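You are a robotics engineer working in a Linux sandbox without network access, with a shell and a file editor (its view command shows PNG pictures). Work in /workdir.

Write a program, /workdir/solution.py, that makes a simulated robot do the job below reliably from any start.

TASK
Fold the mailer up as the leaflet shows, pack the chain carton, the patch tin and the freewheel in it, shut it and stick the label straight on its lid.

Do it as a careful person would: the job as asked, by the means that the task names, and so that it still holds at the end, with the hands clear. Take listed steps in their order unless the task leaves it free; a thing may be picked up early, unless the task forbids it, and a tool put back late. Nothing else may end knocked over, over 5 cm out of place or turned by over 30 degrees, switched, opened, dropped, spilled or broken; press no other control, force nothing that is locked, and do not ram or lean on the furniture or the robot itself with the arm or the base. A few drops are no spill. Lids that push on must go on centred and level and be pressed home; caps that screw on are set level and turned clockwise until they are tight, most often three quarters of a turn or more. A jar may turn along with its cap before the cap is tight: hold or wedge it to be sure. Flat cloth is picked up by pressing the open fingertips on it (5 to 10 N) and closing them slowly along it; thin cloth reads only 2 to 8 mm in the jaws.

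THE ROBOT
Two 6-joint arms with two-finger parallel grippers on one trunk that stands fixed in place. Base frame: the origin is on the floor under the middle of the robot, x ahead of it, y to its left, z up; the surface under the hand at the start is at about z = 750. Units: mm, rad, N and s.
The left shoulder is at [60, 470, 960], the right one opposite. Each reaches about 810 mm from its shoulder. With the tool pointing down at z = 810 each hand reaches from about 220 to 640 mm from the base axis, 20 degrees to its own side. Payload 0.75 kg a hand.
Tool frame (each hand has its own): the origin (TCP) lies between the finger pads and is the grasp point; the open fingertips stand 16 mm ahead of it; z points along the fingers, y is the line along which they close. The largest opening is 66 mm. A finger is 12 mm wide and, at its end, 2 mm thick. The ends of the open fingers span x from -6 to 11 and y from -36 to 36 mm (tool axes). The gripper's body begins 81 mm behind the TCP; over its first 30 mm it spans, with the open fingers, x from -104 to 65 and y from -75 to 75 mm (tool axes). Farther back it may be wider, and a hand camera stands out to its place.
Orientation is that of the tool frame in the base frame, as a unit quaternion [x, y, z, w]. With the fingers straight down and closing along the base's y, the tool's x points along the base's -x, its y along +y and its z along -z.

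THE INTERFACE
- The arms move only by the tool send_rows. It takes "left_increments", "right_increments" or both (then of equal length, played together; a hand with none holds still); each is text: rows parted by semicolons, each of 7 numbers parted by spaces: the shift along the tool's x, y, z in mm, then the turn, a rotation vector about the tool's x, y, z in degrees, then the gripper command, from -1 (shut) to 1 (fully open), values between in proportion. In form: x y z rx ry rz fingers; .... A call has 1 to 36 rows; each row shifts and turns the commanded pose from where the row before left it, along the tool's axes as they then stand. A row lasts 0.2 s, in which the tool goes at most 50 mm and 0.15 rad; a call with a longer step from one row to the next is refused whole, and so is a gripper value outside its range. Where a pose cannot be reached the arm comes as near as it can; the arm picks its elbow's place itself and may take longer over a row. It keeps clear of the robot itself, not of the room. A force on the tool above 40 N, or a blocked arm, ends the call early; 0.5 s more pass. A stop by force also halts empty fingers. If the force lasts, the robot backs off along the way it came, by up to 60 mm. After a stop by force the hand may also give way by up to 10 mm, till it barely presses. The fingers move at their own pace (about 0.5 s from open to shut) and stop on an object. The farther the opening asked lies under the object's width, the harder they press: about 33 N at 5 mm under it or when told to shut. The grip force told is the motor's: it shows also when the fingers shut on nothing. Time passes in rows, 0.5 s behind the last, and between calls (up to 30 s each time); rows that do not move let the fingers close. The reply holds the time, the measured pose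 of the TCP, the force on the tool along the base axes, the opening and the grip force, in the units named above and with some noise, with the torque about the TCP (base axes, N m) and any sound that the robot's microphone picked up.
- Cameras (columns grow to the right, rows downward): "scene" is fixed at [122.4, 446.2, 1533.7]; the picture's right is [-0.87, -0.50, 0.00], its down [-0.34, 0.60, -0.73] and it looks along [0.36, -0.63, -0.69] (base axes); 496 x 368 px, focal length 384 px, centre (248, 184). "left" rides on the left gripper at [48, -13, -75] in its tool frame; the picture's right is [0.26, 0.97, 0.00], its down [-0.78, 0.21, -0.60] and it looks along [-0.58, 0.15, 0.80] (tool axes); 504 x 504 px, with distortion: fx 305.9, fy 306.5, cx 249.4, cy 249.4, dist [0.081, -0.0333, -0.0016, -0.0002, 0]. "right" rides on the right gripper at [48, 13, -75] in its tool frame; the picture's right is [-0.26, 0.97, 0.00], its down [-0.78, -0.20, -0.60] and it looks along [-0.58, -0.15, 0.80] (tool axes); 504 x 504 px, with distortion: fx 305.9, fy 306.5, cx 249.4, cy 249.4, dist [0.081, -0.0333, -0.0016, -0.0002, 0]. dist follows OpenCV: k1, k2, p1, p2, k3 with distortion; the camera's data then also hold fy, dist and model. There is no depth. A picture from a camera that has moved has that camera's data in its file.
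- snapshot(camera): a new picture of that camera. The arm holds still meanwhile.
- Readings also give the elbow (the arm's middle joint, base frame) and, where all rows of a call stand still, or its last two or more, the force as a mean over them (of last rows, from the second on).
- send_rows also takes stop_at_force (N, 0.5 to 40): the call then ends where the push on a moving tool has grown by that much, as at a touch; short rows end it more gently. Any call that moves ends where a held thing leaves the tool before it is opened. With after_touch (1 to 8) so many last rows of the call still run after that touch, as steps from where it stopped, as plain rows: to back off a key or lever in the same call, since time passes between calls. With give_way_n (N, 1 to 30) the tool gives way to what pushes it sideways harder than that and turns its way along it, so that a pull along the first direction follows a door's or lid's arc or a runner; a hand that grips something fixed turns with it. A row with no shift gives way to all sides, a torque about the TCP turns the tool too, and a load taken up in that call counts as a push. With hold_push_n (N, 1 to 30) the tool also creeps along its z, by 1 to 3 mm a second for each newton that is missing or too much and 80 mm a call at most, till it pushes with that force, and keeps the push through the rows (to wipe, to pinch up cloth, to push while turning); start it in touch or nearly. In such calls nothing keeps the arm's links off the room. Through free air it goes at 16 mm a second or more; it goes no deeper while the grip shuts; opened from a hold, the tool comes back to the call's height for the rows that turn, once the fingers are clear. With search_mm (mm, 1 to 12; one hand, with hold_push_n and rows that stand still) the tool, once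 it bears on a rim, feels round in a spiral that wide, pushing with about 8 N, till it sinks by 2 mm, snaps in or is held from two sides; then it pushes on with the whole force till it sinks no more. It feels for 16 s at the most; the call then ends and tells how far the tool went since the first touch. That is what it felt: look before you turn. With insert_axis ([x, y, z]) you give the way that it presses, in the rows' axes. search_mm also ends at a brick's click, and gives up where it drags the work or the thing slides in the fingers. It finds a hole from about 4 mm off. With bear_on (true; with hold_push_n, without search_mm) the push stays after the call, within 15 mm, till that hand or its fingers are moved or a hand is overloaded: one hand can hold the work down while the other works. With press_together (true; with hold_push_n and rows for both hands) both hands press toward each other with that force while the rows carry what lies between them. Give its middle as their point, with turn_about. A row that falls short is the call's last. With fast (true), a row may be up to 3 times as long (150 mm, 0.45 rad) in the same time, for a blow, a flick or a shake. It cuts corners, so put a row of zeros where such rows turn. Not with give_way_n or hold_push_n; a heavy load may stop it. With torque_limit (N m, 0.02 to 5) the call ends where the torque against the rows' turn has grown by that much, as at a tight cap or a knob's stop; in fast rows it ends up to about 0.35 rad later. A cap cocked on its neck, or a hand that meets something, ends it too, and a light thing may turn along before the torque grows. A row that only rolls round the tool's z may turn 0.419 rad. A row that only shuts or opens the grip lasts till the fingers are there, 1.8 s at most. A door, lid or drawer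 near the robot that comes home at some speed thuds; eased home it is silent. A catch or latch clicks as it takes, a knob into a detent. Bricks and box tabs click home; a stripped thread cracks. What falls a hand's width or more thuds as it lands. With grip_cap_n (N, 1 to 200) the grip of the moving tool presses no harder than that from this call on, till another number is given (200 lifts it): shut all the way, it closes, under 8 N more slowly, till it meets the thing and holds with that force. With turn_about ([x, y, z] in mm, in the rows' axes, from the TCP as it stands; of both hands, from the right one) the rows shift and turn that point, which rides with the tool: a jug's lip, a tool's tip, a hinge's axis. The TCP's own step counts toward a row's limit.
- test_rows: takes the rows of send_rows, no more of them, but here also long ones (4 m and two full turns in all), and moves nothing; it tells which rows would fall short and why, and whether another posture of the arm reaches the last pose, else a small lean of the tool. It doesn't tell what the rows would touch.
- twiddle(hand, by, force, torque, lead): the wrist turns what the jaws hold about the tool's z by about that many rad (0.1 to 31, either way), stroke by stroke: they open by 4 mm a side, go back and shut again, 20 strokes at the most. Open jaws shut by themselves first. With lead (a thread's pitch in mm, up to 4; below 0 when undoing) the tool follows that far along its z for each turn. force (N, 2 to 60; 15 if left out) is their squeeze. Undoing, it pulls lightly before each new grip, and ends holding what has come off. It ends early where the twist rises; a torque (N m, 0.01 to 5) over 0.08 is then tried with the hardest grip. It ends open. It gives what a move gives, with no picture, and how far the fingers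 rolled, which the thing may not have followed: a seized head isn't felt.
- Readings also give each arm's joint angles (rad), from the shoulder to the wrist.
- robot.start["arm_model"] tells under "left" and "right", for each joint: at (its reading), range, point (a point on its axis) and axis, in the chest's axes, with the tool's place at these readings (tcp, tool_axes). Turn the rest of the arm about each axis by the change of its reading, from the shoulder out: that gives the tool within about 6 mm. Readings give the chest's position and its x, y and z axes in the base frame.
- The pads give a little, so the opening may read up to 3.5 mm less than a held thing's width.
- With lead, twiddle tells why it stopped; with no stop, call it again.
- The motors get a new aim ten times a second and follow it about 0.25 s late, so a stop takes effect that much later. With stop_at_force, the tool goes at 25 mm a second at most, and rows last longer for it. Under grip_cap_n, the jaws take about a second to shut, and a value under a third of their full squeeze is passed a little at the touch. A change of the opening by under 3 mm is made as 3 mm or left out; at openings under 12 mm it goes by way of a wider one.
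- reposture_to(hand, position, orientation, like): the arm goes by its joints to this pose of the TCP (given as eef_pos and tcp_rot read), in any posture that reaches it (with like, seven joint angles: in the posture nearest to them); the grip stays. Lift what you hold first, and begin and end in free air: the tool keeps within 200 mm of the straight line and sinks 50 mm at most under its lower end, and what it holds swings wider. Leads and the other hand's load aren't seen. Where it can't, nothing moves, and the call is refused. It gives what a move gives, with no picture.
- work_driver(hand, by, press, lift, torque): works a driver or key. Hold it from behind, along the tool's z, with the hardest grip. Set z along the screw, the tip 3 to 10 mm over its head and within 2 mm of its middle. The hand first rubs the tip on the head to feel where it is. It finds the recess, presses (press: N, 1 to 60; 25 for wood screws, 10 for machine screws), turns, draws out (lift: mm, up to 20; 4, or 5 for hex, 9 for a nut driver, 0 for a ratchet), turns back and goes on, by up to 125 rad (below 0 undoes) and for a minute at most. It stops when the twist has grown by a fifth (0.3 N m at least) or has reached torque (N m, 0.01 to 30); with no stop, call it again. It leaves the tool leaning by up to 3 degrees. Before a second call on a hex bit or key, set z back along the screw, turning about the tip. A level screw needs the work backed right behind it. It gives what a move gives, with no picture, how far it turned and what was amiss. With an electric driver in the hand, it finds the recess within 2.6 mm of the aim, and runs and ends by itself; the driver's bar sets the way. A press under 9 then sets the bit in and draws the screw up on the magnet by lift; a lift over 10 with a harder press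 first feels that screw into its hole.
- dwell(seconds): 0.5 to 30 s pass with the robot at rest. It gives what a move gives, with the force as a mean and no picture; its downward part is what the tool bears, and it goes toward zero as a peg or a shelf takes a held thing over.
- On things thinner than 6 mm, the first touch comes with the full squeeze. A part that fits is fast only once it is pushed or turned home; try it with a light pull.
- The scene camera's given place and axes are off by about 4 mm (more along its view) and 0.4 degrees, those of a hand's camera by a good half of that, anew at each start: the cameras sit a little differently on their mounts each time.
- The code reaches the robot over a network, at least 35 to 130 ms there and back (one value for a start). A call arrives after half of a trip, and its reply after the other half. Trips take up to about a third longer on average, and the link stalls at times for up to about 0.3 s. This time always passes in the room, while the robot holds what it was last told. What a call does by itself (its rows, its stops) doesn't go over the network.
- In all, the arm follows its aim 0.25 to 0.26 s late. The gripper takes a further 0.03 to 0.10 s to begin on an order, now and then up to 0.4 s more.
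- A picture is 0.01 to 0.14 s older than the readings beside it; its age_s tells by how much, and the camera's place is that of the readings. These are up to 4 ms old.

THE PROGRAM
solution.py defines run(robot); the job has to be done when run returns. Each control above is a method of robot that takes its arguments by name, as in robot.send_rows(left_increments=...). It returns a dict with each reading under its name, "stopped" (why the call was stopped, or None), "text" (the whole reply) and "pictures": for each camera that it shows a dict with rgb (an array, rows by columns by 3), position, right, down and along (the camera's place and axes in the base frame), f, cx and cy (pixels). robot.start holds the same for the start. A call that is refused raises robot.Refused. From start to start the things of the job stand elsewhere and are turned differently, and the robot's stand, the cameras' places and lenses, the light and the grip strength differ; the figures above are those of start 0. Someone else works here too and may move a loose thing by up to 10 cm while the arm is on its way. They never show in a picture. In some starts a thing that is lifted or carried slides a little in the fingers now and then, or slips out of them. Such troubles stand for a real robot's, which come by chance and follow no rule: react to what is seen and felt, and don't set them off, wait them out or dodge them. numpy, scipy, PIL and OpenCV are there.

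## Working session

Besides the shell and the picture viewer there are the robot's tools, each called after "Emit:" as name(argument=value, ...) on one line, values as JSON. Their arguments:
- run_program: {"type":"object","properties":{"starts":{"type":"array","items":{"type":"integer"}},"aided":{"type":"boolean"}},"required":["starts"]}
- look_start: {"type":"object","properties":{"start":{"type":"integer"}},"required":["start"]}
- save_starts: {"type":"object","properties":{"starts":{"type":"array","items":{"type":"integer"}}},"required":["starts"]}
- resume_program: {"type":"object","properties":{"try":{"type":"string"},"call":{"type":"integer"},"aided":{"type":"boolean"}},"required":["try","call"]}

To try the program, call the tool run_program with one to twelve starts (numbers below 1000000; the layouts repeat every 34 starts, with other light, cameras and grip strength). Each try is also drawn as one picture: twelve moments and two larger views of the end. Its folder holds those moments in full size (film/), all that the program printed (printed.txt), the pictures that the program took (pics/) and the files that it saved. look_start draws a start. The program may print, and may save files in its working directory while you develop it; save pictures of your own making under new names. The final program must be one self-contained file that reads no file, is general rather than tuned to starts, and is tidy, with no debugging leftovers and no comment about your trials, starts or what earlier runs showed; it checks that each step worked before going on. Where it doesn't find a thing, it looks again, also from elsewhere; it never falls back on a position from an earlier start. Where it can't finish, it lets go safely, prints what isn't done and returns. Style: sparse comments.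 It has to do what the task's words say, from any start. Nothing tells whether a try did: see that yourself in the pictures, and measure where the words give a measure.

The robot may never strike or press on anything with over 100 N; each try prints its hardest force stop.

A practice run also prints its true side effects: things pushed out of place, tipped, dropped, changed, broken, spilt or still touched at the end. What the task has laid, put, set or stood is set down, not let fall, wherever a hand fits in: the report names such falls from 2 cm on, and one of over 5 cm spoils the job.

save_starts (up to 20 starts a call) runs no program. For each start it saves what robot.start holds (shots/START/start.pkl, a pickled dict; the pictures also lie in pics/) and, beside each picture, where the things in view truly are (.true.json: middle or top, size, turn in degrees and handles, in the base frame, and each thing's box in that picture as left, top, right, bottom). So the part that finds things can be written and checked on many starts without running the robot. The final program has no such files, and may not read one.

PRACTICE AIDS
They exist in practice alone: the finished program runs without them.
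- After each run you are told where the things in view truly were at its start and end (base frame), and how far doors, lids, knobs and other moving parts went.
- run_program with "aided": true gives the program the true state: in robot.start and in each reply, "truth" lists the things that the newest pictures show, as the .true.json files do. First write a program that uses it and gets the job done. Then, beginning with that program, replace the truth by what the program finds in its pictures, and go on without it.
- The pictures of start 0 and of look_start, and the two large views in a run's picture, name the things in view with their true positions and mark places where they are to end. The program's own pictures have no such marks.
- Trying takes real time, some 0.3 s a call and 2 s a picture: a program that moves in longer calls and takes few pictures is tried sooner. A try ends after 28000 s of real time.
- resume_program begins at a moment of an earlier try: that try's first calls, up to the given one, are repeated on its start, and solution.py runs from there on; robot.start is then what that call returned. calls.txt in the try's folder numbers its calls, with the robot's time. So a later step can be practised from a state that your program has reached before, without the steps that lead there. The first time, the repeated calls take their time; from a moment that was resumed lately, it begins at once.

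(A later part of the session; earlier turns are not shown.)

```bash
cd /workdir && cat src/h_pack.py
```

```text
# size; place in the mailer as u, v, z and turn; the grip's offset, height, width and lean
Item = namedtuple('Item', 'size spot grip')
ITEMS = {
    'patch tin': Item((70, 40, 17), (-32, 4, 0, 90), (0, 2, 40, 12)),
    'freewheel': Item((68, 68, 17), (40, 4, 0, 90), (25, 2, 17, 17)),
    'chain carton': Item((100, 52, 18), (0, -2, 17, 0), (0, 4, 52, 18))}
ITEM_VIEWS = (.58, .18, 1.7, .63, .52, 2.74), (.78, .49, 1.06, .15, 1.89, .42), (.24, .12, 1.47, .46, 1.97, .35)
ITEM_AREA, EASY_REACH = Place(440, 130, 0), 545
BLANK_POINTS = np.vstack([MARKS, np.argwhere(PANEL_MAP[::20, ::20].T >= 0) * 20 - 310])


def footprint(name, place):
    half = np.array(ITEMS[name].size[:2]) / 2
    points = grid(*(np.linspace(-h, h, 9) for h in half)).reshape(-1, 2)
    if name == 'freewheel':
        points *= np.minimum(1, half[0] / (np.linalg.norm(points, axis=1, keepdims=True) + 1e-9))
    return place.flat(points, 0)


def course(start, end):
    return [Place(*xyt) for xyt in np.linspace(start.xyt, end.xyt, 6)]


def clearance(name, place, obstacles):
    """How far a thing is from the nearest of some (points, margin)."""
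    half, round_off = np.array(ITEMS[name].size[:2]) / 2, 34 * (name == 'freewheel')
    return min(np.linalg.norm(np.maximum(np.abs(place.local(points)[:, :2]) - half + round_off, 0), axis=1).min()
               - round_off - margin for points, margin in obstacles)


class Packer(Closer):
    def __init__(self, robot):
        super().__init__(robot)
        self.items, self.packed, self.botched = {}, [], []
        self.carried = self.dropped = self.left_edge = None

    def survey(self):
        """Find the things that still lie on the table."""
        self.stand_by(-1, height=190)
        views, wanted = [], [name for name in ITEMS if name not in self.packed]
        for q in ITEM_VIEWS + FIRST_VIEWS['left']:
            self.swing(left=[q])
            views.append(self.look('left'))
            if len(views) >= len(ITEM_VIEWS):
                found = {name: max((find_pattern(v, name, ITEMS[name].size[2], ITEM_AREA, 300) for v in views),
                                   key=lambda f: f[0]) for name in wanted}
                self.items = {name: place for name, (score, place) in found.items() if score > .7}
                if len(self.items) == len(wanted):
                    break
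        return views

    def need(self, names):
        if any(name not in self.items for name in names):
            self.survey()
        for name in names:
            if name not in self.items:
                raise Failed('the %s is not to be seen' % name)

    def obstacles(self):
        return np.vstack([outline_points(self.box, self.folds), TRUNK_EDGE])

    def neighbours(self, name, margin=22):
        return [(footprint(other, place), margin) for other, place in self.items.items() if other != name]

    def free_place(self, name, obstacles, on_the_way=None):
        """A place in easy reach and off the obstacles. With obstacles on the way, one that the thing can slide to."""
        now, places = self.items[name], []
        for x, y in grid(np.arange(300, 610, 8), np.arange(60, 380, 8)).reshape(-1, 2):
            out = vec(x, y) - self.arms['left'].points[0, :2]
            radial = np.arctan2(out[1], out[0])
            for yaw in now.xyt[2:] if on_the_way else (0, np.pi / 2, radial):
                place = Place(x, y, yaw)
                points = footprint(name, place)
                reach = EASY_REACH + 45 * (1 if name == 'freewheel' else max(np.cos(2 * (yaw - radial)), 0))
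                on_table = points[:, 0].min() >= 275 and points[:, 1].max() <= min(self.left_edge - 9, 320)
                if on_table and np.linalg.norm(out) <= reach:
                    room = np.clip(clearance(name, place, obstacles), -8 if on_the_way else -99, 3)
                    travel = np.linalg.norm(place.origin - now.origin) / (25 if on_the_way else 400)
                    places.append((room + points[:, 1].min() / 40 + x / 200 - travel, place))
        best = -np.inf, None
        for score, place in sorted(places, key=lambda x: -x[0]):
            if on_the_way and score > best[0]:
                score += 3 * min(0, *(clearance(name, at, on_the_way) for at in course(now, place)[1:]))
            if score > best[0] and any(self.grips(name, place, 0, flip) for flip in (1, -1)):
                best = score, place
        return best[1]

    def stroke(self, start, end, push):
        """Come down with the shut fingers and draw them along."""
        points, solid = np.linspace(start, end, 5), self.obstacles()
        ways = [[(p, self.leaning(-1, p) @ rot(EZ, roll)) for p in points] for roll in (0, 45, -45, 90, -90)]
        way = max(ways, key=lambda way: min(20, *(gap(p + z * EZ, R, solid) for p, R in way for z in (0, 40))))
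        self.reach(-1, (start + 25 * EZ, way[0][1], 0), 70, solid)
        self.do(-1, [way[0], pushing(-push * EZ)], 8)
        self.do(-1, way[1:], 10, rest=1)
        self.note('slid')
        self.do(-1, [EASE, (end + 40 * EZ,)], 15)

    def slide(self, name, goal):
        """Draw a thing nearer by its top."""
        now = self.items[name]
        grip = unit(goal.origin - now.origin) * (17 if name == 'freewheel' else 8) + ITEMS[name].size[2] * EZ
        self.stroke(now.origin + grip, goal.origin + grip, 7)
        self.items[name] = goal

    def sweep_off(self, name, top, others):
        """Push a thing off the others by the shortest way, with fingertips that just clear them."""
        def cost(option):
            place = Place(*(top.xyt + option[0] * option[1]))
            (near, _), (_, left) = np.sort(footprint(name, place)[:, :2], 0)[[0, -1]]
            return (option[0] + 200 * (clearance(name, place, others) < 0) + 60 * (clearance(name, place, box) < 0)
                    + 9 * max(left + 15 - self.left_edge, 0) + 2 * max(260 - near, 0))

        box = [(outline_points(self.box, self.folds), 10)]
        length, along = min(product(range(20, 131, 10), (rot(EZ, a) @ EX for a in range(0, 360, 30))), key=cost)
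        behind = top((0, 0, 25)) + along * ((footprint(name, top) - top.origin) @ along).min()
        self.stroke(behind - 20 * along, behind + (length + 12) * along, 0)

    def unstack(self):
        """A thing that has slipped out may lie on another."""
        name, known = self.dropped
        for _ in range(3 * (name not in self.packed)):
            views = self.survey()
            known.update(self.items)
            score, top = max((find_pattern(view, name, z, ITEM_AREA, 300) for view in views for z in (17, 30)),
                             key=lambda f: f[0])
            others = [(footprint(other, place), 2) for other, place in known.items() if other != name]
            self.note('top %.2f %s %s' % (score, top.xyt, others and clearance(name, top, others)))
            if not score or not others or clearance(name, top, others) > 0:
                break
            self.sweep_off(name, top, others)
            self.items = {}
        self.dropped = None

    def item_grip(self, name, place, flip, z=0):
        offset, height, _, lean = ITEMS[name].grip
        return place((0, offset, z + height)), place.R @ rot(EY, -lean) @ frame(-EZ, flip * EY)

    def grips(self, name, place, z, flip):
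        """The turns of a thing's frame at which the hand can hold it in a place, each with the arm's posture.
        A grip that has failed twice is left out."""
        arm, solid, found = self.arms['left'], self.obstacles(), []
        for turn in np.radians(np.arange(0, 360, 360 if z else 30 if name == 'freewheel' else 180)):
            p, R = self.item_grip(name, place.turned(turn), flip, z)
            if sum(np.linalg.norm(p - p0) < 15 and np.trace(R @ R0.T) > 2.8 for p0, R0 in self.botched) > 1:
                continue
            room = min(gap(x, R, solid) for x in (p, p + 35 * EZ, p - 70 * R[:, 2]))
            tips = [(p + np.outer((-.5, .5), R[:, 1]) * min(ITEMS[name].grip[2] + 20, 66), 6)]
            free = z or all(clearance(other, at, tips) > 0 for other, at in self.items.items() if other != name)
            if room > 12 and free and (p + OPEN_FINGERS @ R.T)[:, 0].min() > 184:
                q = [arm.posture(x, R) for x in (p, p + 100 * EZ, p - 70 * R[:, 2] + 50 * EZ)]
                if all(x is not None for x in q) and (z or arm.margin(q[0]) > .04):
                    found.append((turn, q[0]))
        return found

    def choose_grip(self, name, goal, z):
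        """The turns of the thing's and the goal's frames, and the hand's way round, with the least joint motion."""
        options = [(np.abs(q0 - q1).sum() + 3 * abs(q0[3]) + abs(q1[3]), a, b, flip) for flip in (1, -1)
                   for (a, q0), (b, q1) in product(self.grips(name, self.items[name], 0, flip),
                                                   self.grips(name, goal, z, flip))]
        return min(options)[1:] if options else None

    def close_look(self, name, place):
        score, seen = find_pattern(self.look('left'), name, ITEMS[name].size[2], place, 30)
        change = (seen.xyt[2] - place.xyt[2] + np.pi / 2) % np.pi - np.pi / 2
        self.note('close %.2f %s' % (score, (seen.xyt - place.xyt) * [1, 1, 57.3]))
        if score < .6 or abs(change) > .3:
            raise Failed('the %s is no longer where it was' % name)
        return Place(*seen.xyt[:2], place.xyt[2] + change)

    def take(self, name, turn, flip):
        """Pick a thing up after two close looks."""
        width, place = ITEMS[name].grip[2], self.items[name].turned(turn)
        p, R = self.item_grip(name, place, flip)
        self.botched.append((p, R))
        self.reach(-1, (p - 70 * R[:, 2], R, 66), 110, self.obstacles())
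        place = self.close_look(name, place)
        p, R = self.item_grip(name, place, flip)
        self.go(15, left=[(p + 28 * EZ, R, 66)])
        if np.linalg.norm(self.close_look(name, place).origin - place.origin) > 6:
            raise Failed('the %s is no longer where it was' % name)
        way = [jaws(min(width + 20, 66)), PAUSE, (p + 6 * EZ,), (p,), pushing(-3 * EZ), jaws(0, 0 * EZ)]
        self.do(-1, way, 8, rest=5)
        self.note('gripped')
        if not self.holds(name) or self.arms['left'].width > width + 5:
            raise Failed('the %s is not in the fingers' % name)
        self.carried = name, p, R
        self.do(-1, [(p + 15 * EZ,)], 8, rest=2)
        self.check_grip(name)
        self.botched.pop()

    def holds(self, name):
        return self.arms['left'].width > ITEMS[name].grip[2] - 11

    def check_grip(self, name):
        if not self.holds(name):
            raise Failed('the %s has slipped out' % name)

    def put(self, name, p, rise, highest=99):
        """Lower a thing step by step till it rests, and let it go."""
        arm = self.arms['left']
        for z in [*np.arange(arm.aim[0][2] - p[2] - 12, 4, -12), 0]:
            self.check_grip(name)
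            self.do(-1, [(p + z * EZ,)], 8, rest=1)
            if arm.pose[0][2] - arm.aim[0][2] > 6:
                break
        if arm.pose[0][2] - p[2] > highest:
            raise Failed('the %s does not go in' % name)
        self.do(-1, [(p + z * EZ, None, None, -3 * EZ)], 8, rest=1)
        self.note('down %d' % z)
        self.check_grip(name)
        self.carried = None
        self.do(-1, [jaws(ITEMS[name].grip[2] + 8, 0 * EZ), PAUSE, PAUSE, (p + max(rise, z + 20) * EZ,)], 15)

    def put_back(self):
        """Set what the left hand still carries down where it came from."""
        if self.carried and self.holds(self.carried[0]):
            name, p, R = self.carried
            if self.box.local(self.arms['left'].pose[0])[0] > -170:
                above = np.r_[self.arms['left'].pose[0][:2], TABLE + 95]
                self.go(20, left=[(above, None, 0, 0 * EZ), (self.at(-1, 190, -15, 90),)])
            self.reach(-1, (p + 40 * EZ, R, 0), 40, self.obstacles())
            self.put(name, p, 45)
        elif self.carried:
            self.dropped = self.carried[0], dict(self.items)
        self.carried = None

    def park(self, name, goal):
        grip = self.choose_grip(name, goal, 0)
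        self.take(name, grip[0], grip[2])
        p, R = self.item_grip(name, goal.turned(grip[1]), grip[2])
        self.reach(-1, (p + 42 * EZ, R, 0), 42, self.obstacles())
        self.put(name, p, 45)
        self.items[name] = goal

    def clear_table(self, spot):
        """Take the things out of the room that the folding needs."""
        flat = [(self.box.flat(BLANK_POINTS, 0), 6)]
        halfway = Place(*(self.box.xyt + spot.xyt) / 2)
        needed = flat + [(halfway.flat(BLANK_POINTS, 0), 6), (spot.flat(BLANK_POINTS, 0), 12),
                         (spot.flat(vec((-150, 84), (-150, -84), (-232, 0)), 0), 24)]
        for _ in range(10):
            self.need(ITEMS)
            in_the_way = [name for name, place in self.items.items() if clearance(name, place, needed) < -4]
            if not in_the_way:
                return
            name = min(in_the_way, key=lambda n: self.from_shoulder(-1, self.items[n].origin))
            goal = self.free_place(name, needed + self.neighbours(name))
            if clearance(name, goal, needed + self.neighbours(name)) < -3:
                name = min((n for n in ITEMS if n != name),
                           key=lambda n: footprint(n, self.items[n])[:, 1].min() + 999 * (n in in_the_way))
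                goal = self.free_place(name, needed + self.neighbours(name))
            if self.choose_grip(name, goal, 0):
                self.park(name, goal)
                if in_the_way != [name]:
                    continue
            else:
                self.slide(name, self.free_place(name, needed + self.neighbours(name), flat + self.neighbours(name, 8)))
            self.survey()
        raise Failed('the table is not cleared')

    def berth(self, name):
        u, v, _, turn = ITEMS[name].spot
        return Place(*self.box((u, v, 0))[:2], self.box.xyt[2] + np.radians(turn))

    def look_inside(self):
        """Count as packed what shows in the box, on its floor or on the other things."""
        above = self.aim_camera('left', self.at(-1, 65, -5, 20), -EZ, 230, self.towards(-1, 1, 0, 0))
        self.reach(-1, (*above, 66), 190)
        view = self.look('left')
        for name, item in ITEMS.items():
            found = [find_pattern(view, name, z + CARD + item.size[2], self.box, 60) for z in (0, 17, 34)]
            score, place = max(found, key=lambda f: f[0])
            self.note('inside %s %.2f %s' % (name, score, self.box.local(place.origin)))
            if score > .6 and abs(self.box.local(place.origin)[1]) < 40 and name not in self.packed:
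                self.packed.append(name)
        self.stand_by(-1, height=190)

    def draw_nearer(self, name):
        """Slide a thing to where the hand can take it. A neighbour that bars the way is set aside first."""
        box = [(outline_points(self.box, self.folds), 30)]
        goal = self.free_place(name, box + self.neighbours(name), box + self.neighbours(name, 4))
        way = [(footprint(name, at), 2) for at in course(self.items[name], goal)[1:]] + [(footprint(name, goal), 15)]
        for other in [n for n in self.items if n != name and clearance(n, self.items[n], way) < 0]:
            aside = self.free_place(other, box + self.neighbours(other) + [(points, 22) for points, _ in way])
            if self.choose_grip(other, aside, 0):
                self.park(other, aside)
        self.slide(name, goal)
        self.survey()

    def pack(self, name):
        """Carry a thing low to the box, lift it over the wall and set it down inside."""
        if name in self.packed:
            return
        z = ITEMS[name].spot[2] + CARD
        self.need([name])
        if not self.choose_grip(name, self.berth(name), z):
            self.draw_nearer(name)
            self.need([name])
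        grip = self.choose_grip(name, self.berth(name), z)
        if not grip:
            raise Failed('the %s is out of reach' % name)
        start, end, flip = grip
        self.take(name, start, flip)
        R = self.item_grip(name, self.berth(name).turned(end), flip)[1]
        self.reach(-1, (self.at(-1, 235, -20, 40), R, 0), 40, self.obstacles())
        self.check_grip(name)
        self.sense(1)
        p, R = self.item_grip(name, self.berth(name).turned(end), flip, z)
        self.go(20, left=[(self.at(-1, 190, -15, 85), R), (p + (85 - z) * EZ,)])
        self.note('over')
        self.put(name, p, 85 - z, 42 - z)
        self.packed.append(name)
        del self.items[name]
        self.do(-1, [(self.at(-1, 190, -30, 100),)], 25)
        self.sense(1, -1)
```

```bash
cd /workdir && cat tmp/t394.py; echo ------; cat tmp/t369.py; echo -----; grep -n "FIRST_VIEWS" src/*.py; sed -n 1,60p runs/176_start394/printed.txt; ls runs/176_start394/pics | tail -30
```

```text
import json,pickle,numpy as np
from PIL import Image
exec(open('solution.py').read())
class R: start=pickle.load(open('shots/394/start.pkl','rb'))
b=Job(R); print(b.arms['left'].balance)
N=('090','092','094','097','099','102')
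W=Image.new('RGB',(504*3,504*2))
for i,n in enumerate(N):
    im=Image.open(f'runs/176_start394/pics/{n}_left.png').convert('RGB'); W.paste(im,((i%3)*504,(i//3)*504))
    pic=json.load(open(f'runs/176_start394/pics/{n}_left.json')); pic['rgb']=np.array(im)*b.arms['left'].balance
    v=View(pic)
    turns, coarse, outline, fine, lines = PATTERNS['freewheel']
    o=[]
    for around,reach in ((ITEM_AREA,300),(Place(603,279,0),40)):
        s,pl=match(v,coarse(v.logs),outline,(around((0,0,17)),around.R),reach,turns,3)
        f,pl=match(v, fine(v.logs), lines, pl, 10,[0], .7)
        o.append((round(float(s),2),round(float(f),2),*pl[0][:2].astype(int).tolist()))
    print(n,o)
W.save('tmp/v394.png')
------
import json,pickle,numpy as np
from PIL import Image
exec(open('solution.py').read())
class R: start=pickle.load(open('shots/369/start.pkl','rb'))
b=Job(R); print(b.arms['left'].balance)
for n in ('033','036','038','069','071'):
    pic=json.load(open(f'runs/172_start369/pics/{n}_left.json')); pic['rgb']=np.array(Image.open(f'runs/172_start369/pics/{n}_left.png').convert('RGB'))*b.arms['left'].balance
    v=View(pic)
    for name in ITEMS:
        turns, coarse, outline, fine, lines = PATTERNS[name]
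        o=[]
        for z in (17,25,30,35):
            s,pl=match(v,coarse(v.logs),outline,(ITEM_AREA((0,0,z)),ITEM_AREA.R),300,turns,3)
            f,pl=match(v, fine(v.logs), lines, pl, 10, np.arange(-12, 13) if turns[1:] else [0], .7)
            o.append((z,round(float(s),2),round(float(f),2),*pl[0][:2].astype(int).tolist()))
        print(n,name,o)
-----
src/f_fold.py:8:FIRST_VIEWS = {
src/h_pack.py:43:        for q in ITEM_VIEWS + FIRST_VIEWS['left']:
src/j_job.py:26:        for q in FIRST_VIEWS['right'][1::-1] + FIRST_VIEWS['right'][2:]:
src/j_job.py:51:            self.gauge(dict(reversed(FIRST_VIEWS.items())), Place(340, -150, -np.pi / 2), 160, 50)
Trying again: the freewheel is not to be seen.
Trying again: the freewheel is not to be seen.
Trying again: the freewheel is not to be seen.
Trying again: the freewheel is not to be seen.
Trying again: the freewheel is not to be seen.
Stopped, as the freewheel is not to be seen. Not done: the mailer is not folded, not packed, not shut, not labelled.
310_right.json
310_right.png
315_left.json
315_left.png
317_left.json
317_left.png
319_left.json
319_left.png
321_left.json
321_left.png
323_left.json
323_left.png
325_left.json
325_left.png
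327_left.json
327_left.png
331_left.json
331_left.png
333_left.json
333_left.png
335_left.json
335_left.png
337_left.json
337_left.png
339_left.json
339_left.png
341_left.json
341_left.png
343_left.json
343_left.png
```

```bash
cd /workdir && cat src/j_job.py; cat src/c_bot.py
```

```text
class Job(Labeller):
    def __init__(self, robot):
        super().__init__(robot)
        self.spot, self.ready = None, False

    def gauge(self, views, guess, reach, turn):
        """Measure the flat blank from several postures, and with it how the arms' readings are off."""
        shots, place = [], None
        for h, postures in views.items():
            for q in postures:
                self.swing(**{h: [q]})
                found = measure_blank(self.look(h), *((place, 75, 14) if place else (guess, reach, turn)))
                if found:
                    shots.append(found[0])
                    place = place or found[1]
            self.swing(**{h: [PARK]})
        if min(sum(view.arm is arm for view, _, _ in shots) for arm in self.arms.values()) < 2:
            raise Failed('the flat mailer is not to be seen')
        self.box = calibrate(shots, place)
        for arm in self.arms.values():
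            arm.settle()

    def find_blank(self, guess):
        for q in FIRST_VIEWS['right'][1::-1] + FIRST_VIEWS['right'][2:]:
            self.swing(right=[q])
            found = measure_blank(self.look('right'), guess, 120, 30)
            if found:
                self.box = locate(found[0])
                return
        raise Failed('the flat mailer is not to be seen')

    def slide_blank(self, spot):
        """Slide the flat blank to a spot with a fingertip of each hand."""
        left = min(vec((-120, 85, 4), (-190, 0, 4), (-120, -85, 4)),
                   key=lambda p: self.from_shoulder(-1, self.box(p)) + 3 * max(290 - self.box(p)[0], 0) - p[1] / 2)
        miss = spot.xyt - self.box.xyt
        miss[:2] += 4 * unit(miss[:2])
        places = [Place(*(self.box.xyt + miss * f)) for f in np.linspace(0, 1, 6)]
        ways = {HAND[s]: [(at(p), self.leaning(s, at(p))) for at in places] for s, p in ((-1, left), (1, (115, 85, 4)))}
        self.hop(110, **{h: (way[0][0] + 20 * EZ, way[0][1], 0) for h, way in ways.items()})
        self.move(10, **{h: [way[0], pushing(-7 * EZ)] for h, way in ways.items()})
        self.move(10, 3, 1, **{h: way[1:] for h, way in ways.items()})
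        self.go(25, **{h: [EASE, (w[-1][0] + 60 * EZ,), (w[-1][0] + 90 * EZ, None, 66)] for h, w in ways.items()})

    def lay_out(self):
        """Clear the table and draw the flat blank to the spot that both hands reach."""
        self.swing(left=[PARK], right=[PARK])
        if not self.box:
            self.gauge(dict(reversed(FIRST_VIEWS.items())), Place(340, -150, -np.pi / 2), 160, 50)
        else:
            self.find_blank(self.box)
        feeder = self.find_label().flat(grid(np.linspace(-30, 100, 8), (-60, 60)).reshape(-1, 2))
        self.swing(right=[PARK])
        views = self.survey()
        back = room_behind(views, self.items.values())
        self.left_edge = table_end(views, np.arange(280, 600, 3), np.arange(200, 440, 3))
        x = min(back - 298, 348)
        y = (feeder[:, 1] + np.interp(feeder[:, 0] - x, (25, 90, 130), (335, 275, 200))).max()
        self.spot = Place(x, np.clip(y, -25, 10), -np.pi / 2)
        self.note('room %d %d %d spot %s' % (back, self.left_edge, self.wall, self.spot.origin))
        for _ in range(6):
            self.clear_table(self.spot)
            self.swing(left=[PARK], right=[PARK])
            miss = self.spot.xyt - self.box.xyt
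            if -5 < miss[0] < 6 and abs(miss[1]) < 9 and abs(miss[2]) < np.radians(2.5):
                return self.gauge({h: CLOSE_VIEWS + (STAND_BY,) for h in HANDS}, self.box, 60, 12)
            self.slide_blank(self.spot)
            self.swing(left=[PARK], right=[PARK])
            self.find_blank(self.spot)
            self.note('drawn')
        raise Failed('the flat mailer does not slide into place')

    def grasp_mailer(self):
        """Get a hold to slide the mailer by, as suits its state. Gives the hands that hold, and their way to let go."""
        if self.folds['lid'] > 72:
            for s in (-1, 1):
                self.hold(s, 70, -5, (35, 5, -118), LID + 2, 8)
        elif self.rolled[-1] and self.folds['lid'] > 12:
            self.hop(120, **{h: (self.at(s, 150, 6, 40), self.tool(s, 45, 6, 90), 50) for h, s in SIDE.items()})
            self.move(8, rest=1, **{h: [(self.at(s, 96, 0, 40),), pushing(self.towards(s, -7, 0, 0))]
                                    for h, s in SIDE.items()})
            return {h: self.spot.R @ vec(20 * s, 0, 0) for h, s in SIDE.items()}
        elif self.rolled[1]:
            self.hold_side(1, push=0)
            return {'right': 0 * EZ}
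        else:
            for s in (1, -1):
                raised = self.folds[HAND[s] + ' outer'] > 10
                self.hold(s, *(45, 4, (15, -15, 177)) if raised else (125, 0, (25, 0, -80)), push=8)
        return dict.fromkeys(HANDS, 12 * EZ)

    def may_tip(self):
        """Let go with its back wall half bent, the mailer may tip onto its lid."""
        return self.folds['back'] and not self.rolled[1]

    def at_spot(self, leeway):
        (x, y, turn), sideways = self.box.xyt - self.spot.xyt, min(leeway, .6 if self.folds['lid'] > 72 else 1)
        return (max(-10, 322 - self.spot.xyt[0]) < x < 13 * leeway and abs(y) < 20 * sideways
                and abs(np.degrees(turn)) < 6 * sideways)

    def centre(self, leeway):
        """Slide the mailer back to its spot if it has wandered."""
        for _ in range(3):
            if self.at_spot(leeway) or self.label_pinch or self.label_laid:
                return
            if not self.may_tip():
                self.back_off()
            releases, places = self.grasp_mailer(), course(self.box, self.spot)[1:]
            grips = {h: self.arms[h].aim for h in releases}
            self.move(10, 3, 1, **{h: [(at(self.box.local(p)), at.R @ self.box.R.T @ R) for at in places]
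                                   for h, (p, R) in grips.items()})
            self.box = self.spot
            if self.may_tip():
                self.sense(-1)
                return
            self.move(10, **{h: [EASE, (self.arms[h].aim[0] + away,)] for h, away in releases.items()})
            self.back_off()
            self.sense(1, -1)
            self.note('centred')

    def back_off(self):
        """Let go and draw the hands back along their fingers, the one that holds the mailer down last."""
        self.put_back()
        for h in sorted(HANDS, key=lambda h: h not in self.busy):
            arm, springy = self.arms[h], self.squeezed[SIDE[h]] and not self.rolled[SIDE[h]]
            arm.opening = 0 if h == 'right' and self.label_pinch else 66 if springy else min(arm.width + 18, 66)
            step = -15 if arm.pose[0][2] < TABLE + 230 else 0
            shifts = [0] * 3 + [step] * (4 + springy) + [0]
            rows = '; '.join('0 0 %d 0 0 0 %.3f' % (z, arm.opening / 33 - 1) for z in shifts)
            for _ in range(3):
                self.update(self.robot.send_rows(**{h + '_increments': rows}, grip_cap_n=200))
                if not self.reply['stopped']:
                    break
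            arm.settle()
        self.stand_by(*[-1] if self.label_pinch else [1, -1])

    def work(self, step, *args, loose=(), tries=4):
        """Do a step. After a mishap let go, look at what has become of things, and go on from there."""
        leeway = 1
        for attempt in range(tries):
            try:
                if attempt:
                    self.back_off()
                    self.look_again(loose, attempt)
                if self.ready:
                    self.centre(leeway)
                return step(*args)
            except Failed as trouble:
                self.note('!! %s %s: %s' % (step.__name__, args, trouble))
                if attempt == tries - 1:
                    raise
                if isinstance(trouble, OutOfReach):
                    leeway = .5
                print('Trying again: %s.' % trouble)

    def look_again(self, loose, attempt):
        self.items = {}
        if self.ready:
            tipped = [{'base': -a, 'back': a, 'lid': 0, 'flap': 0} for a in range(12, 57, 11) if self.may_tip()]
            self.sense(*[-1] if self.label_pinch else [1, -1], loose=loose, doubt=True, guesses=tipped)
        if self.dropped:
            self.unstack()
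        if self.folds['base']:
            self.right_mailer(loose)
        elif self.rolled[-1] and self.folds['lid'] < -12 and len(self.packed) < len(ITEMS):
            self.look_inside()
        elif self.ready and not self.rolled[-1] and attempt > 1:
            self.clear_table(self.spot)

    def right_mailer(self, loose):
        """Press a tipped mailer down by its flat side."""
        self.folds['base'] = 0
        self.reach(-1, (self.at(-1, 135, 12, 80), self.tool(-1, 25, 0, -80), 0), 150)
        self.do(-1, [(self.at(-1, 135, 12, 5),), pushing(-8 * EZ)], 4)
        self.sense(1, loose=loose, doubt=True)

    def fold(self):
        self.work(self.lay_out, tries=6)
        self.ready = True
        for s in (1, -1):
            self.work(self.fold_back_ear, s, loose=[HAND[s] + ' back ear'])
        front = ['front', 'left front ear', 'right front ear']
        self.work(self.raise_front, loose=front)
        self.work(self.overfold_front, loose=front)
        for s in (-1, 1):
            self.work(self.fold_front_ear, s, loose=front)
        for s, roll in ((1, self.roll_right_side), (-1, self.roll_left_side)):
            self.work(self.lift_side, s, loose=[HAND[s] + ' outer', HAND[s] + ' inner'])
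            self.clicks = 0
            self.work(roll, loose=[HAND[s] + ' outer'] + ['back', 'left back ear'] * (s == 1))

    def fill(self):
        self.spot = Place(350, *self.spot.xyt[1:])
        self.work(self.bend_lid_back)
        self.items = {}
        for name in ITEMS:
            self.work(self.pack, name, tries=7)

    def close(self):
        self.work(self.shut, loose=['left wing', 'right wing'])

    def label(self):
        self.spot = self.label_spot()
        self.work(self.stick_label)
        self.inspect_label()

    def give_up(self):
        with suppress(Exception):
            if self.label_pinch:
                self.return_label()
        self.label_pinch = None
        with suppress(Exception):
            self.put_back()
        with suppress(Exception):
            self.back_off()


def run(robot):
    job = Job(robot)
    stages = {'folded': job.fold, 'packed': job.fill, 'shut': job.close, 'labelled': job.label}
    for name, stage in list(stages.items()):
        try:
            stage()
        except Exception as trouble:
            job.give_up()
            print('Stopped, as %s. Not done: the mailer is not %s.' % (trouble, ', not '.join(stages)))
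            return
        del stages[name]
    print('The mailer is folded, packed, shut and labelled.')


FINGER_SECTIONS = (0, (-5, 5), (0, 2)), (-16, (-11, 10), (1, 8)), (-78, (-34, 32), (6, 32))
FINGER = np.array([(x, y, z) for z, xs, ys in FINGER_SECTIONS for x in xs for y in ys], float)
FINGER_COLOUR = vec(42, 39, 35)
OPEN_FINGERS = np.vstack([(FINGER + 33 * EY) * [1, s, 1] for s in (-1, 1)])


def jaws(opening, push=None):
    return None, None, opening, push


def pushing(force):
    return None, None, None, force


# A way is a list of steps (point, orientation, opening, push); what a step leaves out stays as it is.
PAUSE, EASE = (None,), pushing(0 * EZ)


class View:
    """A picture together with the readings at its time."""

    def __init__(self, pic, arm=None):
        self.pic, self.arm = pic, arm
        if arm:
            self.pic = {**pic, 'rgb': pic['rgb'] * arm.balance}
            self.q, self.width = arm.q.copy(), arm.width
            p, R = camera_pose(pic)
            self.eye = arm.raw[1].T @ (p - arm.raw[0]) - TIP, arm.raw[1].T @ R

    @property
    def pose(self):
        if not self.arm:
            return camera_pose(self.pic)
        p, R = self.arm.true(self.q)[:2]
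        c, C = nudge(self.arm.eye, self.arm.mount)
        return p + R @ c, R @ C

    @cached_property
    def fingers(self):
        mask = np.zeros(self.pic['rgb'].shape[:2], np.uint8)
        for s in (-1, 1) if self.arm else ():
            px = project(self.pic, (FINGER + EY * self.width / 2) * [1, s, 1], self.eye)
            cv2.fillConvexPoly(mask, cv2.convexHull(px.astype(np.int32)), 1)
        return mask

    @cached_property
    def free(self):
        """Where the hand's own fingers don't hide the view."""
        return cv2.erode(np.pad(1 - self.fingers[2:-2, 2:-2], 2), np.ones((9, 9), np.uint8))

    def white_balance(self):
        """The gains that give the grey fingers their usual colour."""
        colours = self.pic['rgb'][cv2.erode(self.fingers, np.ones((15, 15), np.uint8)) > 0]
        return FINGER_COLOUR / colours[colours.sum(1) <= np.percentile(colours.sum(1), 60)].mean(0)

    @cached_property
    def logs(self):
        return np.log(cv2.GaussianBlur(self.pic['rgb'].astype(np.float32), (0, 0), .7) + 10)

    def flatten(self, image, points):
        """An image's values at a grid of points in the room; NaN where they aren't in view."""
        px = project(self.pic, points, self.pose)
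        return np.where(sample(self.free, px) > 0, sample(image.astype(np.float32), px), np.nan)


class Bot:
    def __init__(self, robot):
        self.robot, self.reply, self.clicks, self.busy = robot, robot.start, 0, HANDS
        self.arms = {h: Arm(h, robot.start) for h in HANDS}
        for h, arm in self.arms.items():
            view = View(robot.start['pictures'][h], arm)
            arm.eye, arm.balance = view.eye, view.white_balance()

    def update(self, reply):
        self.reply = reply
        self.clicks += ''.join(re.findall(r'heard:.*', reply.get('text', ''))).count('click')
        for arm in self.arms.values():
            arm.read(reply)

    def look(self, camera):
        return View(self.robot.snapshot(camera=camera)['pictures'][camera], self.arms.get(camera))

    def move(self, speed=25, turn=6.5, rest=0, options=None, **ways):
        """Play ways for one hand or both; speed is in mm and turn in degrees a row."""
        count = max(len(w) for w in ways.values())
        plans = {h: self.plan((*self.arms[h].aim, self.arms[h].opening, self.arms[h].push), way, count)
                 for h, way in ways.items()}
        steps = np.max([self.steps(plan, speed, turn) for plan in plans.values()], 0)
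        paths = {h: self.follow(self.arms[h], self.arms[h].goal, plan, steps) for h, plan in plans.items()}
        self.play({h: p + p[-1:] * rest for h, p in paths.items()}, options)

    def go(self, speed=40, turn=7.5, **ways):
        """A move that ends in free air."""
        self.move(speed, turn, 1, **ways)
        for h in ways:
            self.arms[h].trim(.7)

    def swing(self, **goals):
        """Go by the joints to the given angles."""
        paths = {}
        for h, stops in goals.items():
            arm = self.arms[h]
            q0, paths[h] = arm.goal, []
            for q1 in map(np.array, stops):
                paths[h] += [(q, arm.opening, 0 * EZ) for q in self.by_joints(arm, q0, q1)]
                q0 = q1
        count = max(len(p) for p in paths.values()) + 1
        self.play({h: p + p[-1:] * (count - len(p)) for h, p in paths.items()})

    def hop(self, height, avoid=None, **goals):
        """Go to poses by way of a height over the table, or higher to pass over the points to avoid."""
        paths = {}
        for h, (p, R, opening) in goals.items():
            arm = self.arms[h]
            for level in TABLE + np.arange(height, height + 151, 25):
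                over = np.r_[p[:2], max(p[2], level)]
                q = arm.posture(over, R)
                if q is None:
                    raise OutOfReach('the %s hand cannot reach %s' % (h, np.round(over)))
                rise, across = self.rise(arm, level), []
                lowest = min(over[2], max(arm.aim[0][2], level))
                for x in self.by_joints(arm, rise[-1][0], q):
                    at, axes = arm.true(x)[:2]
                    across.append((arm.ik(at + EZ * max(lowest - at[2], 0), axes, x)[0], opening, 0 * EZ))
                if avoid is None or min(gap(*arm.true(x)[:2], avoid) for x, _, _ in across) > 12:
                    break
            paths[h] = rise + across + self.line(arm, across[-1], [(p,)], 25)
        count = max(len(p) for p in paths.values()) + 1
        self.play({h: p + p[-1:] * (count - len(p)) for h, p in paths.items()})
        for h in goals:
            self.arms[h].trim(.7)

    def rise(self, arm, level):
        """Straight up, or somewhat towards the shoulder where the arm is stretched out."""
        p = arm.aim[0]
        for back in (0, 30, 60, 90):
            up = p + EZ * max(level - p[2], 0) + back * unit((arm.points[0] - p) * [1, 1, 0])
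            with suppress(Failed):
                return self.line(arm, (arm.goal, arm.opening, arm.push), [EASE, (up,)], 30)
        raise Failed('the %s hand cannot rise' % arm.name)

    def line(self, arm, first, way, speed):
        plan = self.plan((*arm.true(first[0])[:2], *first[1:]), way, len(way))
        return self.follow(arm, first[0], plan, self.steps(plan, speed, 7.5))

    @staticmethod
    def plan(first, way, count):
        plan = [first]
        for i in range(count):
            given = (*(way[i] if i < len(way) else PAUSE), None, None, None)
            plan.append(tuple(old if new is None else new for old, new in zip(plan[-1], given)))
        return plan

    @staticmethod
    def steps(plan, speed, turn):
        rows = [max(np.linalg.norm(p1 - p0) / speed, np.degrees(np.linalg.norm(logm(R1 @ R0.T))) / turn,
                    np.linalg.norm(f1 - f0) / 3) for (p0, R0, _, f0), (p1, R1, _, f1) in zip(plan, plan[1:])]
        return [max(1, int(np.ceil(n - .05))) for n in rows]

    @staticmethod
    def follow(arm, q, plan, steps):
        path, least = [], min(arm.margin(q) - .002, 0)
        for (p0, R0, w0, f0), (p1, R1, w1, f1), n in zip(plan, plan[1:], steps):
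            turn = logm(R1 @ R0.T)
            for f in np.arange(1, n + 1) / n:
                q, miss = arm.ik(p0 + (p1 - p0) * f, expm(turn * f) @ R0, q)
                q[5] -= np.clip(q[5] - np.clip(q[5], *arm.limits[5] + [.04, -.04]), -.12, .12)
                if miss > 1 or arm.margin(q) < least:
                    raise OutOfReach('the %s hand cannot reach %s' % (arm.name, np.round(p0 + (p1 - p0) * f)))
                path.append((q, w0 + (w1 - w0) * f, f0 + (f1 - f0) * f))
        return path

    @staticmethod
    def by_joints(arm, q0, q1):
        poses = [arm.fk(q0 + (q1 - q0) * f)[:2] for f in np.linspace(0, 1, 7)]
        n = int(6 * max(max(np.linalg.norm(b[0] - a[0]) / 45, np.linalg.norm(logm(b[1] @ a[1].T)) / .14)
                        for a, b in zip(poses, poses[1:]))) + 1
        return [q0 + (q1 - q0) * (i + 1) / n for i in range(n)]

    def play(self, paths, options=None):
        """Send the rows. After a jolt on a holding hand, or a row that falls a little short, the rest still runs."""
        self.busy = list(paths)
        holding = {h: (arm.goal, arm.opening, arm.push) for h, arm in self.arms.items() if h not in paths}
        while any(paths.values()):
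            rows = {h + '_increments': '; '.join(self.arms[h].row(*x) for x in p[:36]) for h, p in paths.items()}
            try:
                self.update(self.robot.send_rows(**rows, **(options or {})))
            except self.robot.Refused as refusal:
                for h in paths:
                    self.arms[h].stall()
                raise Failed(refusal)
            why, done = self.reply['stopped'], 36
            short = re.search(r'out of reach.*?row (\d+).*?short by ([\d.]+)', self.reply.get('text', ''))
            if why:
                jolted = [h for h in holding if re.search(r'%s hand\): the (force|held)' % h, why)]
                for h in [*paths, *jolted] if 'left the tool' in why else HANDS:
                    self.arms[h].settle()
                if not jolted and 'left the tool' not in why:
                    raise Failed(why)
                done = int(re.search(r'row (\d+)', why).group(1)) - len(jolted)
                paths = {**paths, **{h: [holding.pop(h)] * max(map(len, paths.values())) for h in jolted}}
            elif short:
                for h in paths:
                    self.arms[h].stall()
                if float(short.group(2)) > 6:
                    raise Failed('a hand is stopped short of its aim')
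                done = int(short.group(1))
            paths = {h: p[done:] for h, p in paths.items()}

    def aim_camera(self, hand, target, along, distance, heading):
        """The hand's pose from which its camera looks along a direction at a target."""
        c, C = self.arms[hand].eye
        R = frame(along, heading) @ C.T
        return target - unit(along) * distance - R @ c, R


def calibrate(shots, place):
    """Fit the arms' reading errors and the blank's place to camera poses (view, pose, weight) in the blank's frame."""
    arms = list(dict.fromkeys(view.arm for view, _, _ in shots))
    spread = np.r_[.025, .012, .012, .07, .04, .07, [2.0] * 3, [.004] * 3]
    floor = np.diag(vec(.4, .4, .4, .0012, .0012, .0012) ** 2)
    whiten = [np.linalg.cholesky(np.linalg.inv(np.linalg.inv(w) + floor)).T for _, _, w in shots]

    def adopt(x):
        for i, arm in enumerate(arms):
            arm.offset, arm.mount = (x[3 + 12 * i:15 + 12 * i] * spread).reshape(2, 6)
        return Place(*(place.xyt + x[:3] * [1, 1, .005]))

    def residuals(x):
        at, out = adopt(x), [x[3:]]
        for arm in arms:
            q = next(view.q for view, _, _ in shots if view.arm is arm)
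            out.append((arm.fk(q + arm.offset)[0] - arm.fk(q)[0]) / 6)
        for (view, (c, C), _), W in zip(shots, whiten):
            p, R = view.pose
            out.append(W @ np.r_[at.local(p) - c, logm(at.R.T @ R @ C.T)])
        return np.concatenate(out)

    return adopt(least_squares(residuals, np.zeros(3 + 12 * len(arms)), loss='soft_l1', f_scale=2.5).x)


def measure_blank(view, guess, reach, turn):
    """(view, camera pose in the blank's frame, weight) and the blank's rough place, or None if it isn't seen."""
    pose, home, best = view.pose, Place(0, 0, 0), None
    for place in search_blank(view.pic, pose, guess, reach, turn, 3):
        (c, C), weight, count, share = fit_camera(view.pic, (home(place.local(pose[0])), place.R.T @ pose[1]), home)
        if count > 70 and share > .55 and (not best or count > best[0]):
            best = count, (view, (home.local(c), C), weight), place
            if share > .75:
                break
    return best and best[1:]


def locate(shot):
    """The blank's place from one camera pose in its frame."""
    view, (c, C), _ = shot
    p, R = view.pose
    yaw = logm(R @ C.T)[2]
    return Place(*(p - expm(EZ * yaw) @ c)[:2], yaw)
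```

```bash
cd /workdir && ls runs/176_start398 runs/176_start398/film; nproc
```

```text
runs/176_start398:
calls.txt
film
film.png
pics
printed.txt
solution.py

runs/176_start398/film:
00_0s.png
01_51s.png
02_93s.png
03_152s.png
04_217s.png
05_302s.png
06_422s.png
07_620s.png
08_817s.png
09_1005s.png
10_1179s.png
11_1349s.png
2
```

View /workdir/runs/176_start398/film.png

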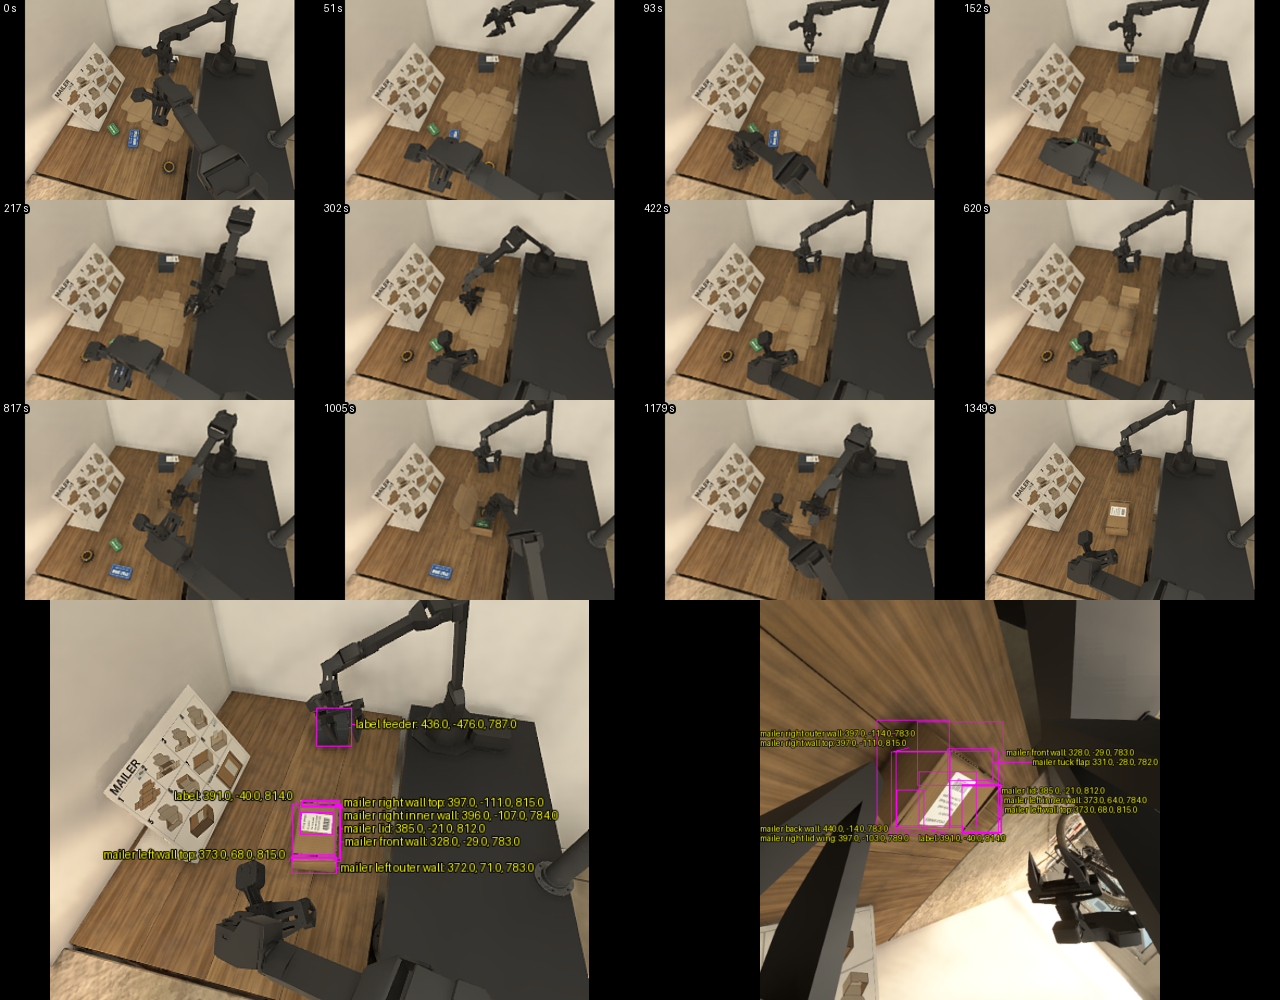

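```bash
cd /workdir && time python tmp/t394.py
```

```text
[1.31055122 1.25639505 1.29905863]
090 [(0.29, 0.08, 213, -76), (0.0, 0.0, 554, 230)]
092 [(0.4, 0.1, 534, 239), (0.32, 0.11, 633, 254)]
094 [(0.47, 0.13, 549, 324), (0.64, 0.84, 602, 288)]
097 [(0.31, 0.13, 382, 174), (0.0, 0.0, 554, 230)]
099 [(0.23, 0.1, 554, -171), (0.0, 0.0, 554, 230)]
102 [(0.2, 0.09, 394, 15), (0.0, 0.0, 554, 230)]
real	0m1.491s
user	0m1.630s
sys	0m0.056s
```

```bash
cd /workdir && grep -n "match(\|find_in_plane\|find_pattern" src/*.py; sed -n 1,22p src/a_core.py; sed -n 1,25p src/f_fold.py; head -c 600 runs/176_start394/calls.txt; echo; grep -n "snapshot" runs/176_start394/calls.txt | head -40
```

```text
src/e_eye.py:55:def match(view, image, pairs, plane, reach, turns, step):
src/e_eye.py:71:def find_in_plane(view, name, plane, reach):
src/e_eye.py:73:    score, plane = match(view, coarse(view.logs), outline, plane, reach, turns, 3)
src/e_eye.py:76:    fit, plane = match(view, fine(view.logs), lines, plane, 10, np.arange(-12, 13) if turns[1:] else [0], .7)
src/e_eye.py:80:def find_pattern(view, name, z, around, reach):
src/e_eye.py:82:    score, (origin, R) = find_in_plane(view, name, (around((0, 0, z)), around.R), reach)
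src/h_pack.py:47:                found = {name: max((find_pattern(v, name, ITEMS[name].size[2], ITEM_AREA, 300) for v in views),
src/h_pack.py:127:            score, top = max((find_pattern(view, name, z, ITEM_AREA, 300) for view in views for z in (17, 30)),
src/h_pack.py:166:        score, seen = find_pattern(self.look('left'), name, ITEMS[name].size[2], place, 30)
src/h_pack.py:274:            found = [find_pattern(view, name, z + CARD + item.size[2], self.box, 60) for z in (0, 17, 34)]
src/i_label.py:51:            found.append(find_pattern(views[-1], 'label', FEEDER, Place(450, -470, 0), 240))
src/i_label.py:106:        found = [find_pattern(view, 'label', FEEDER + z, place, 24) for z in range(-8, 9, 2)]
src/i_label.py:133:                found.append(find_in_plane(view, 'label', (tip - axes @ vec(pinch.along, pinch.across, 0), axes), 24))
src/i_label.py:179:            score, seen = find_pattern(self.look(h), 'label', LID, goal, 45)
"""Folds a flat mailer, packs three things in it, shuts it and labels it. Units are mm, N and s."""
import re
from collections import namedtuple
from contextlib import suppress
from functools import cached_property
from itertools import product

import cv2
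import numpy as np
from scipy.ndimage import gaussian_filter1d
from scipy.optimize import least_squares
from scipy.spatial.transform import Rotation as Rot

TABLE = 750.0
HANDS = ('left', 'right')
SIDE = {'left': -1, 'right': 1}
JOINTS = [0, 1, 3, 4, 5, 6]
EX, EY, EZ = np.eye(3)


class Failed(Exception):
    pass


HAND = {-1: 'left', 1: 'right'}
FRONT, BACK = -1, 1
# Joint angles from which the hand cameras look at the table
PARK = .35, 0, 1.7, 0, 1.45, .35
STAND_BY, SECOND_VIEW = (.28, .24, 1.89, .67, 1.34, -1.15), (.59, -.12, 1.96, .72, 1.21, 0)
FIRST_VIEWS = {
    'left': ((.79, .12, 1.96, .93, 1.02, .01), (.78, .78, .78, .32, 1.78, -.96),
             (1.14, .32, 1.78, -1.17, .69, -.86), (1.14, .51, 1.28, .17, 1.23, 1.03)),
    'right': ((.03, -.11, 2.16, .83, 1.47, .01), (1.17, .47, 1.31, -.73, 1.7, -.91),
              (1.18, .59, .99, 0, 1.37, 1.77), (.05, 0, 2.17, 1.24, .71, 1.88))}
CLOSE_VIEWS = ((.15, .33, 2.05, 1.28, .89, 2.06), (.81, .79, .95, .11, 1.36, 2.78), (1.43, .33, 1.72, -.66, .69, 2.82),
               (1.42, .43, 1.68, -.86, 1.61, -.43), (.55, .63, 1.69, 1.15, 1.1, -.43))


class Folder(Bot):
    """Strokes on the mailer. Side s is 1 for the right and -1 for the left; u counts outwards on that side."""

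    def __init__(self, robot):
        super().__init__(robot)
        self.box, self.folds, self.back_upright = None, dict.fromkeys(PANELS, 0.0), None
        self.squeezed, self.rolled = {1: False, -1: False}, {1: False, -1: False}

    def at(self, s, u, v, z):
1 2.6 s send_rows
2 4.8 s send_rows
3 4.9 s snapshot
4 10.2 s send_rows
5 10.3 s snapshot
6 15.6 s send_rows
7 15.7 s snapshot
8 20.2 s send_rows
9 20.3 s snapshot
10 25.8 s send_rows
11 28.2 s send_rows
12 28.3 s snapshot
13 31.8 s send_rows
14 31.9 s snapshot
15 35.7 s send_rows
16 35.8 s snapshot
17 41.3 s send_rows
18 41.4 s snapshot
19 44.5 s send_rows
20 50.0 s send_rows
21 50.3 s snapshot
22 55.2 s send_rows
23 59.0 s send_rows
24 65.2 s send_rows
25 65.3 s snapshot
26 70.7 s send_rows
27 70.8 s snapshot
28 72.7 s send_rows
29 72.8 s snapshot
30 79.5 s send_rows
31 79.6 s snapshot
32 81
3:3 4.9 s snapshot
5:5 10.3 s snapshot
7:7 15.7 s snapshot
9:9 20.3 s snapshot
12:12 28.3 s snapshot
14:14 31.9 s snapshot
16:16 35.8 s snapshot
18:18 41.4 s snapshot
21:21 50.3 s snapshot
25:25 65.3 s snapshot
27:27 70.8 s snapshot
29:29 72.8 s snapshot
31:31 79.6 s snapshot
33:33 81.2 s snapshot
44:44 100.8 s snapshot
46:46 102.3 s snapshot
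57:57 122.2 s snapshot
59:59 123.8 s snapshot
71:71 150.3 s snapshot
73:73 155.8 s snapshot
75:75 157.7 s snapshot
77:77 160.8 s snapshot
79:79 165.0 s snapshot
81:81 169.7 s snapshot
83:83 176.2 s snapshot
86:86 187.4 s snapshot
88:88 192.9 s snapshot
90:90 194.8 s snapshot
92:92 197.8 s snapshot
94:94 202.0 s snapshot
96:96 206.8 s snapshot
98:98 213.3 s snapshot
104:104 229.7 s snapshot
107:107 238.6 s snapshot
111:111 253.5 s snapshot
113:113 259.0 s snapshot
115:115 260.9 s snapshot
117:117 263.9 s snapshot
119:119 268.1 s snapshot
121:121 272.9 s snapshot
```

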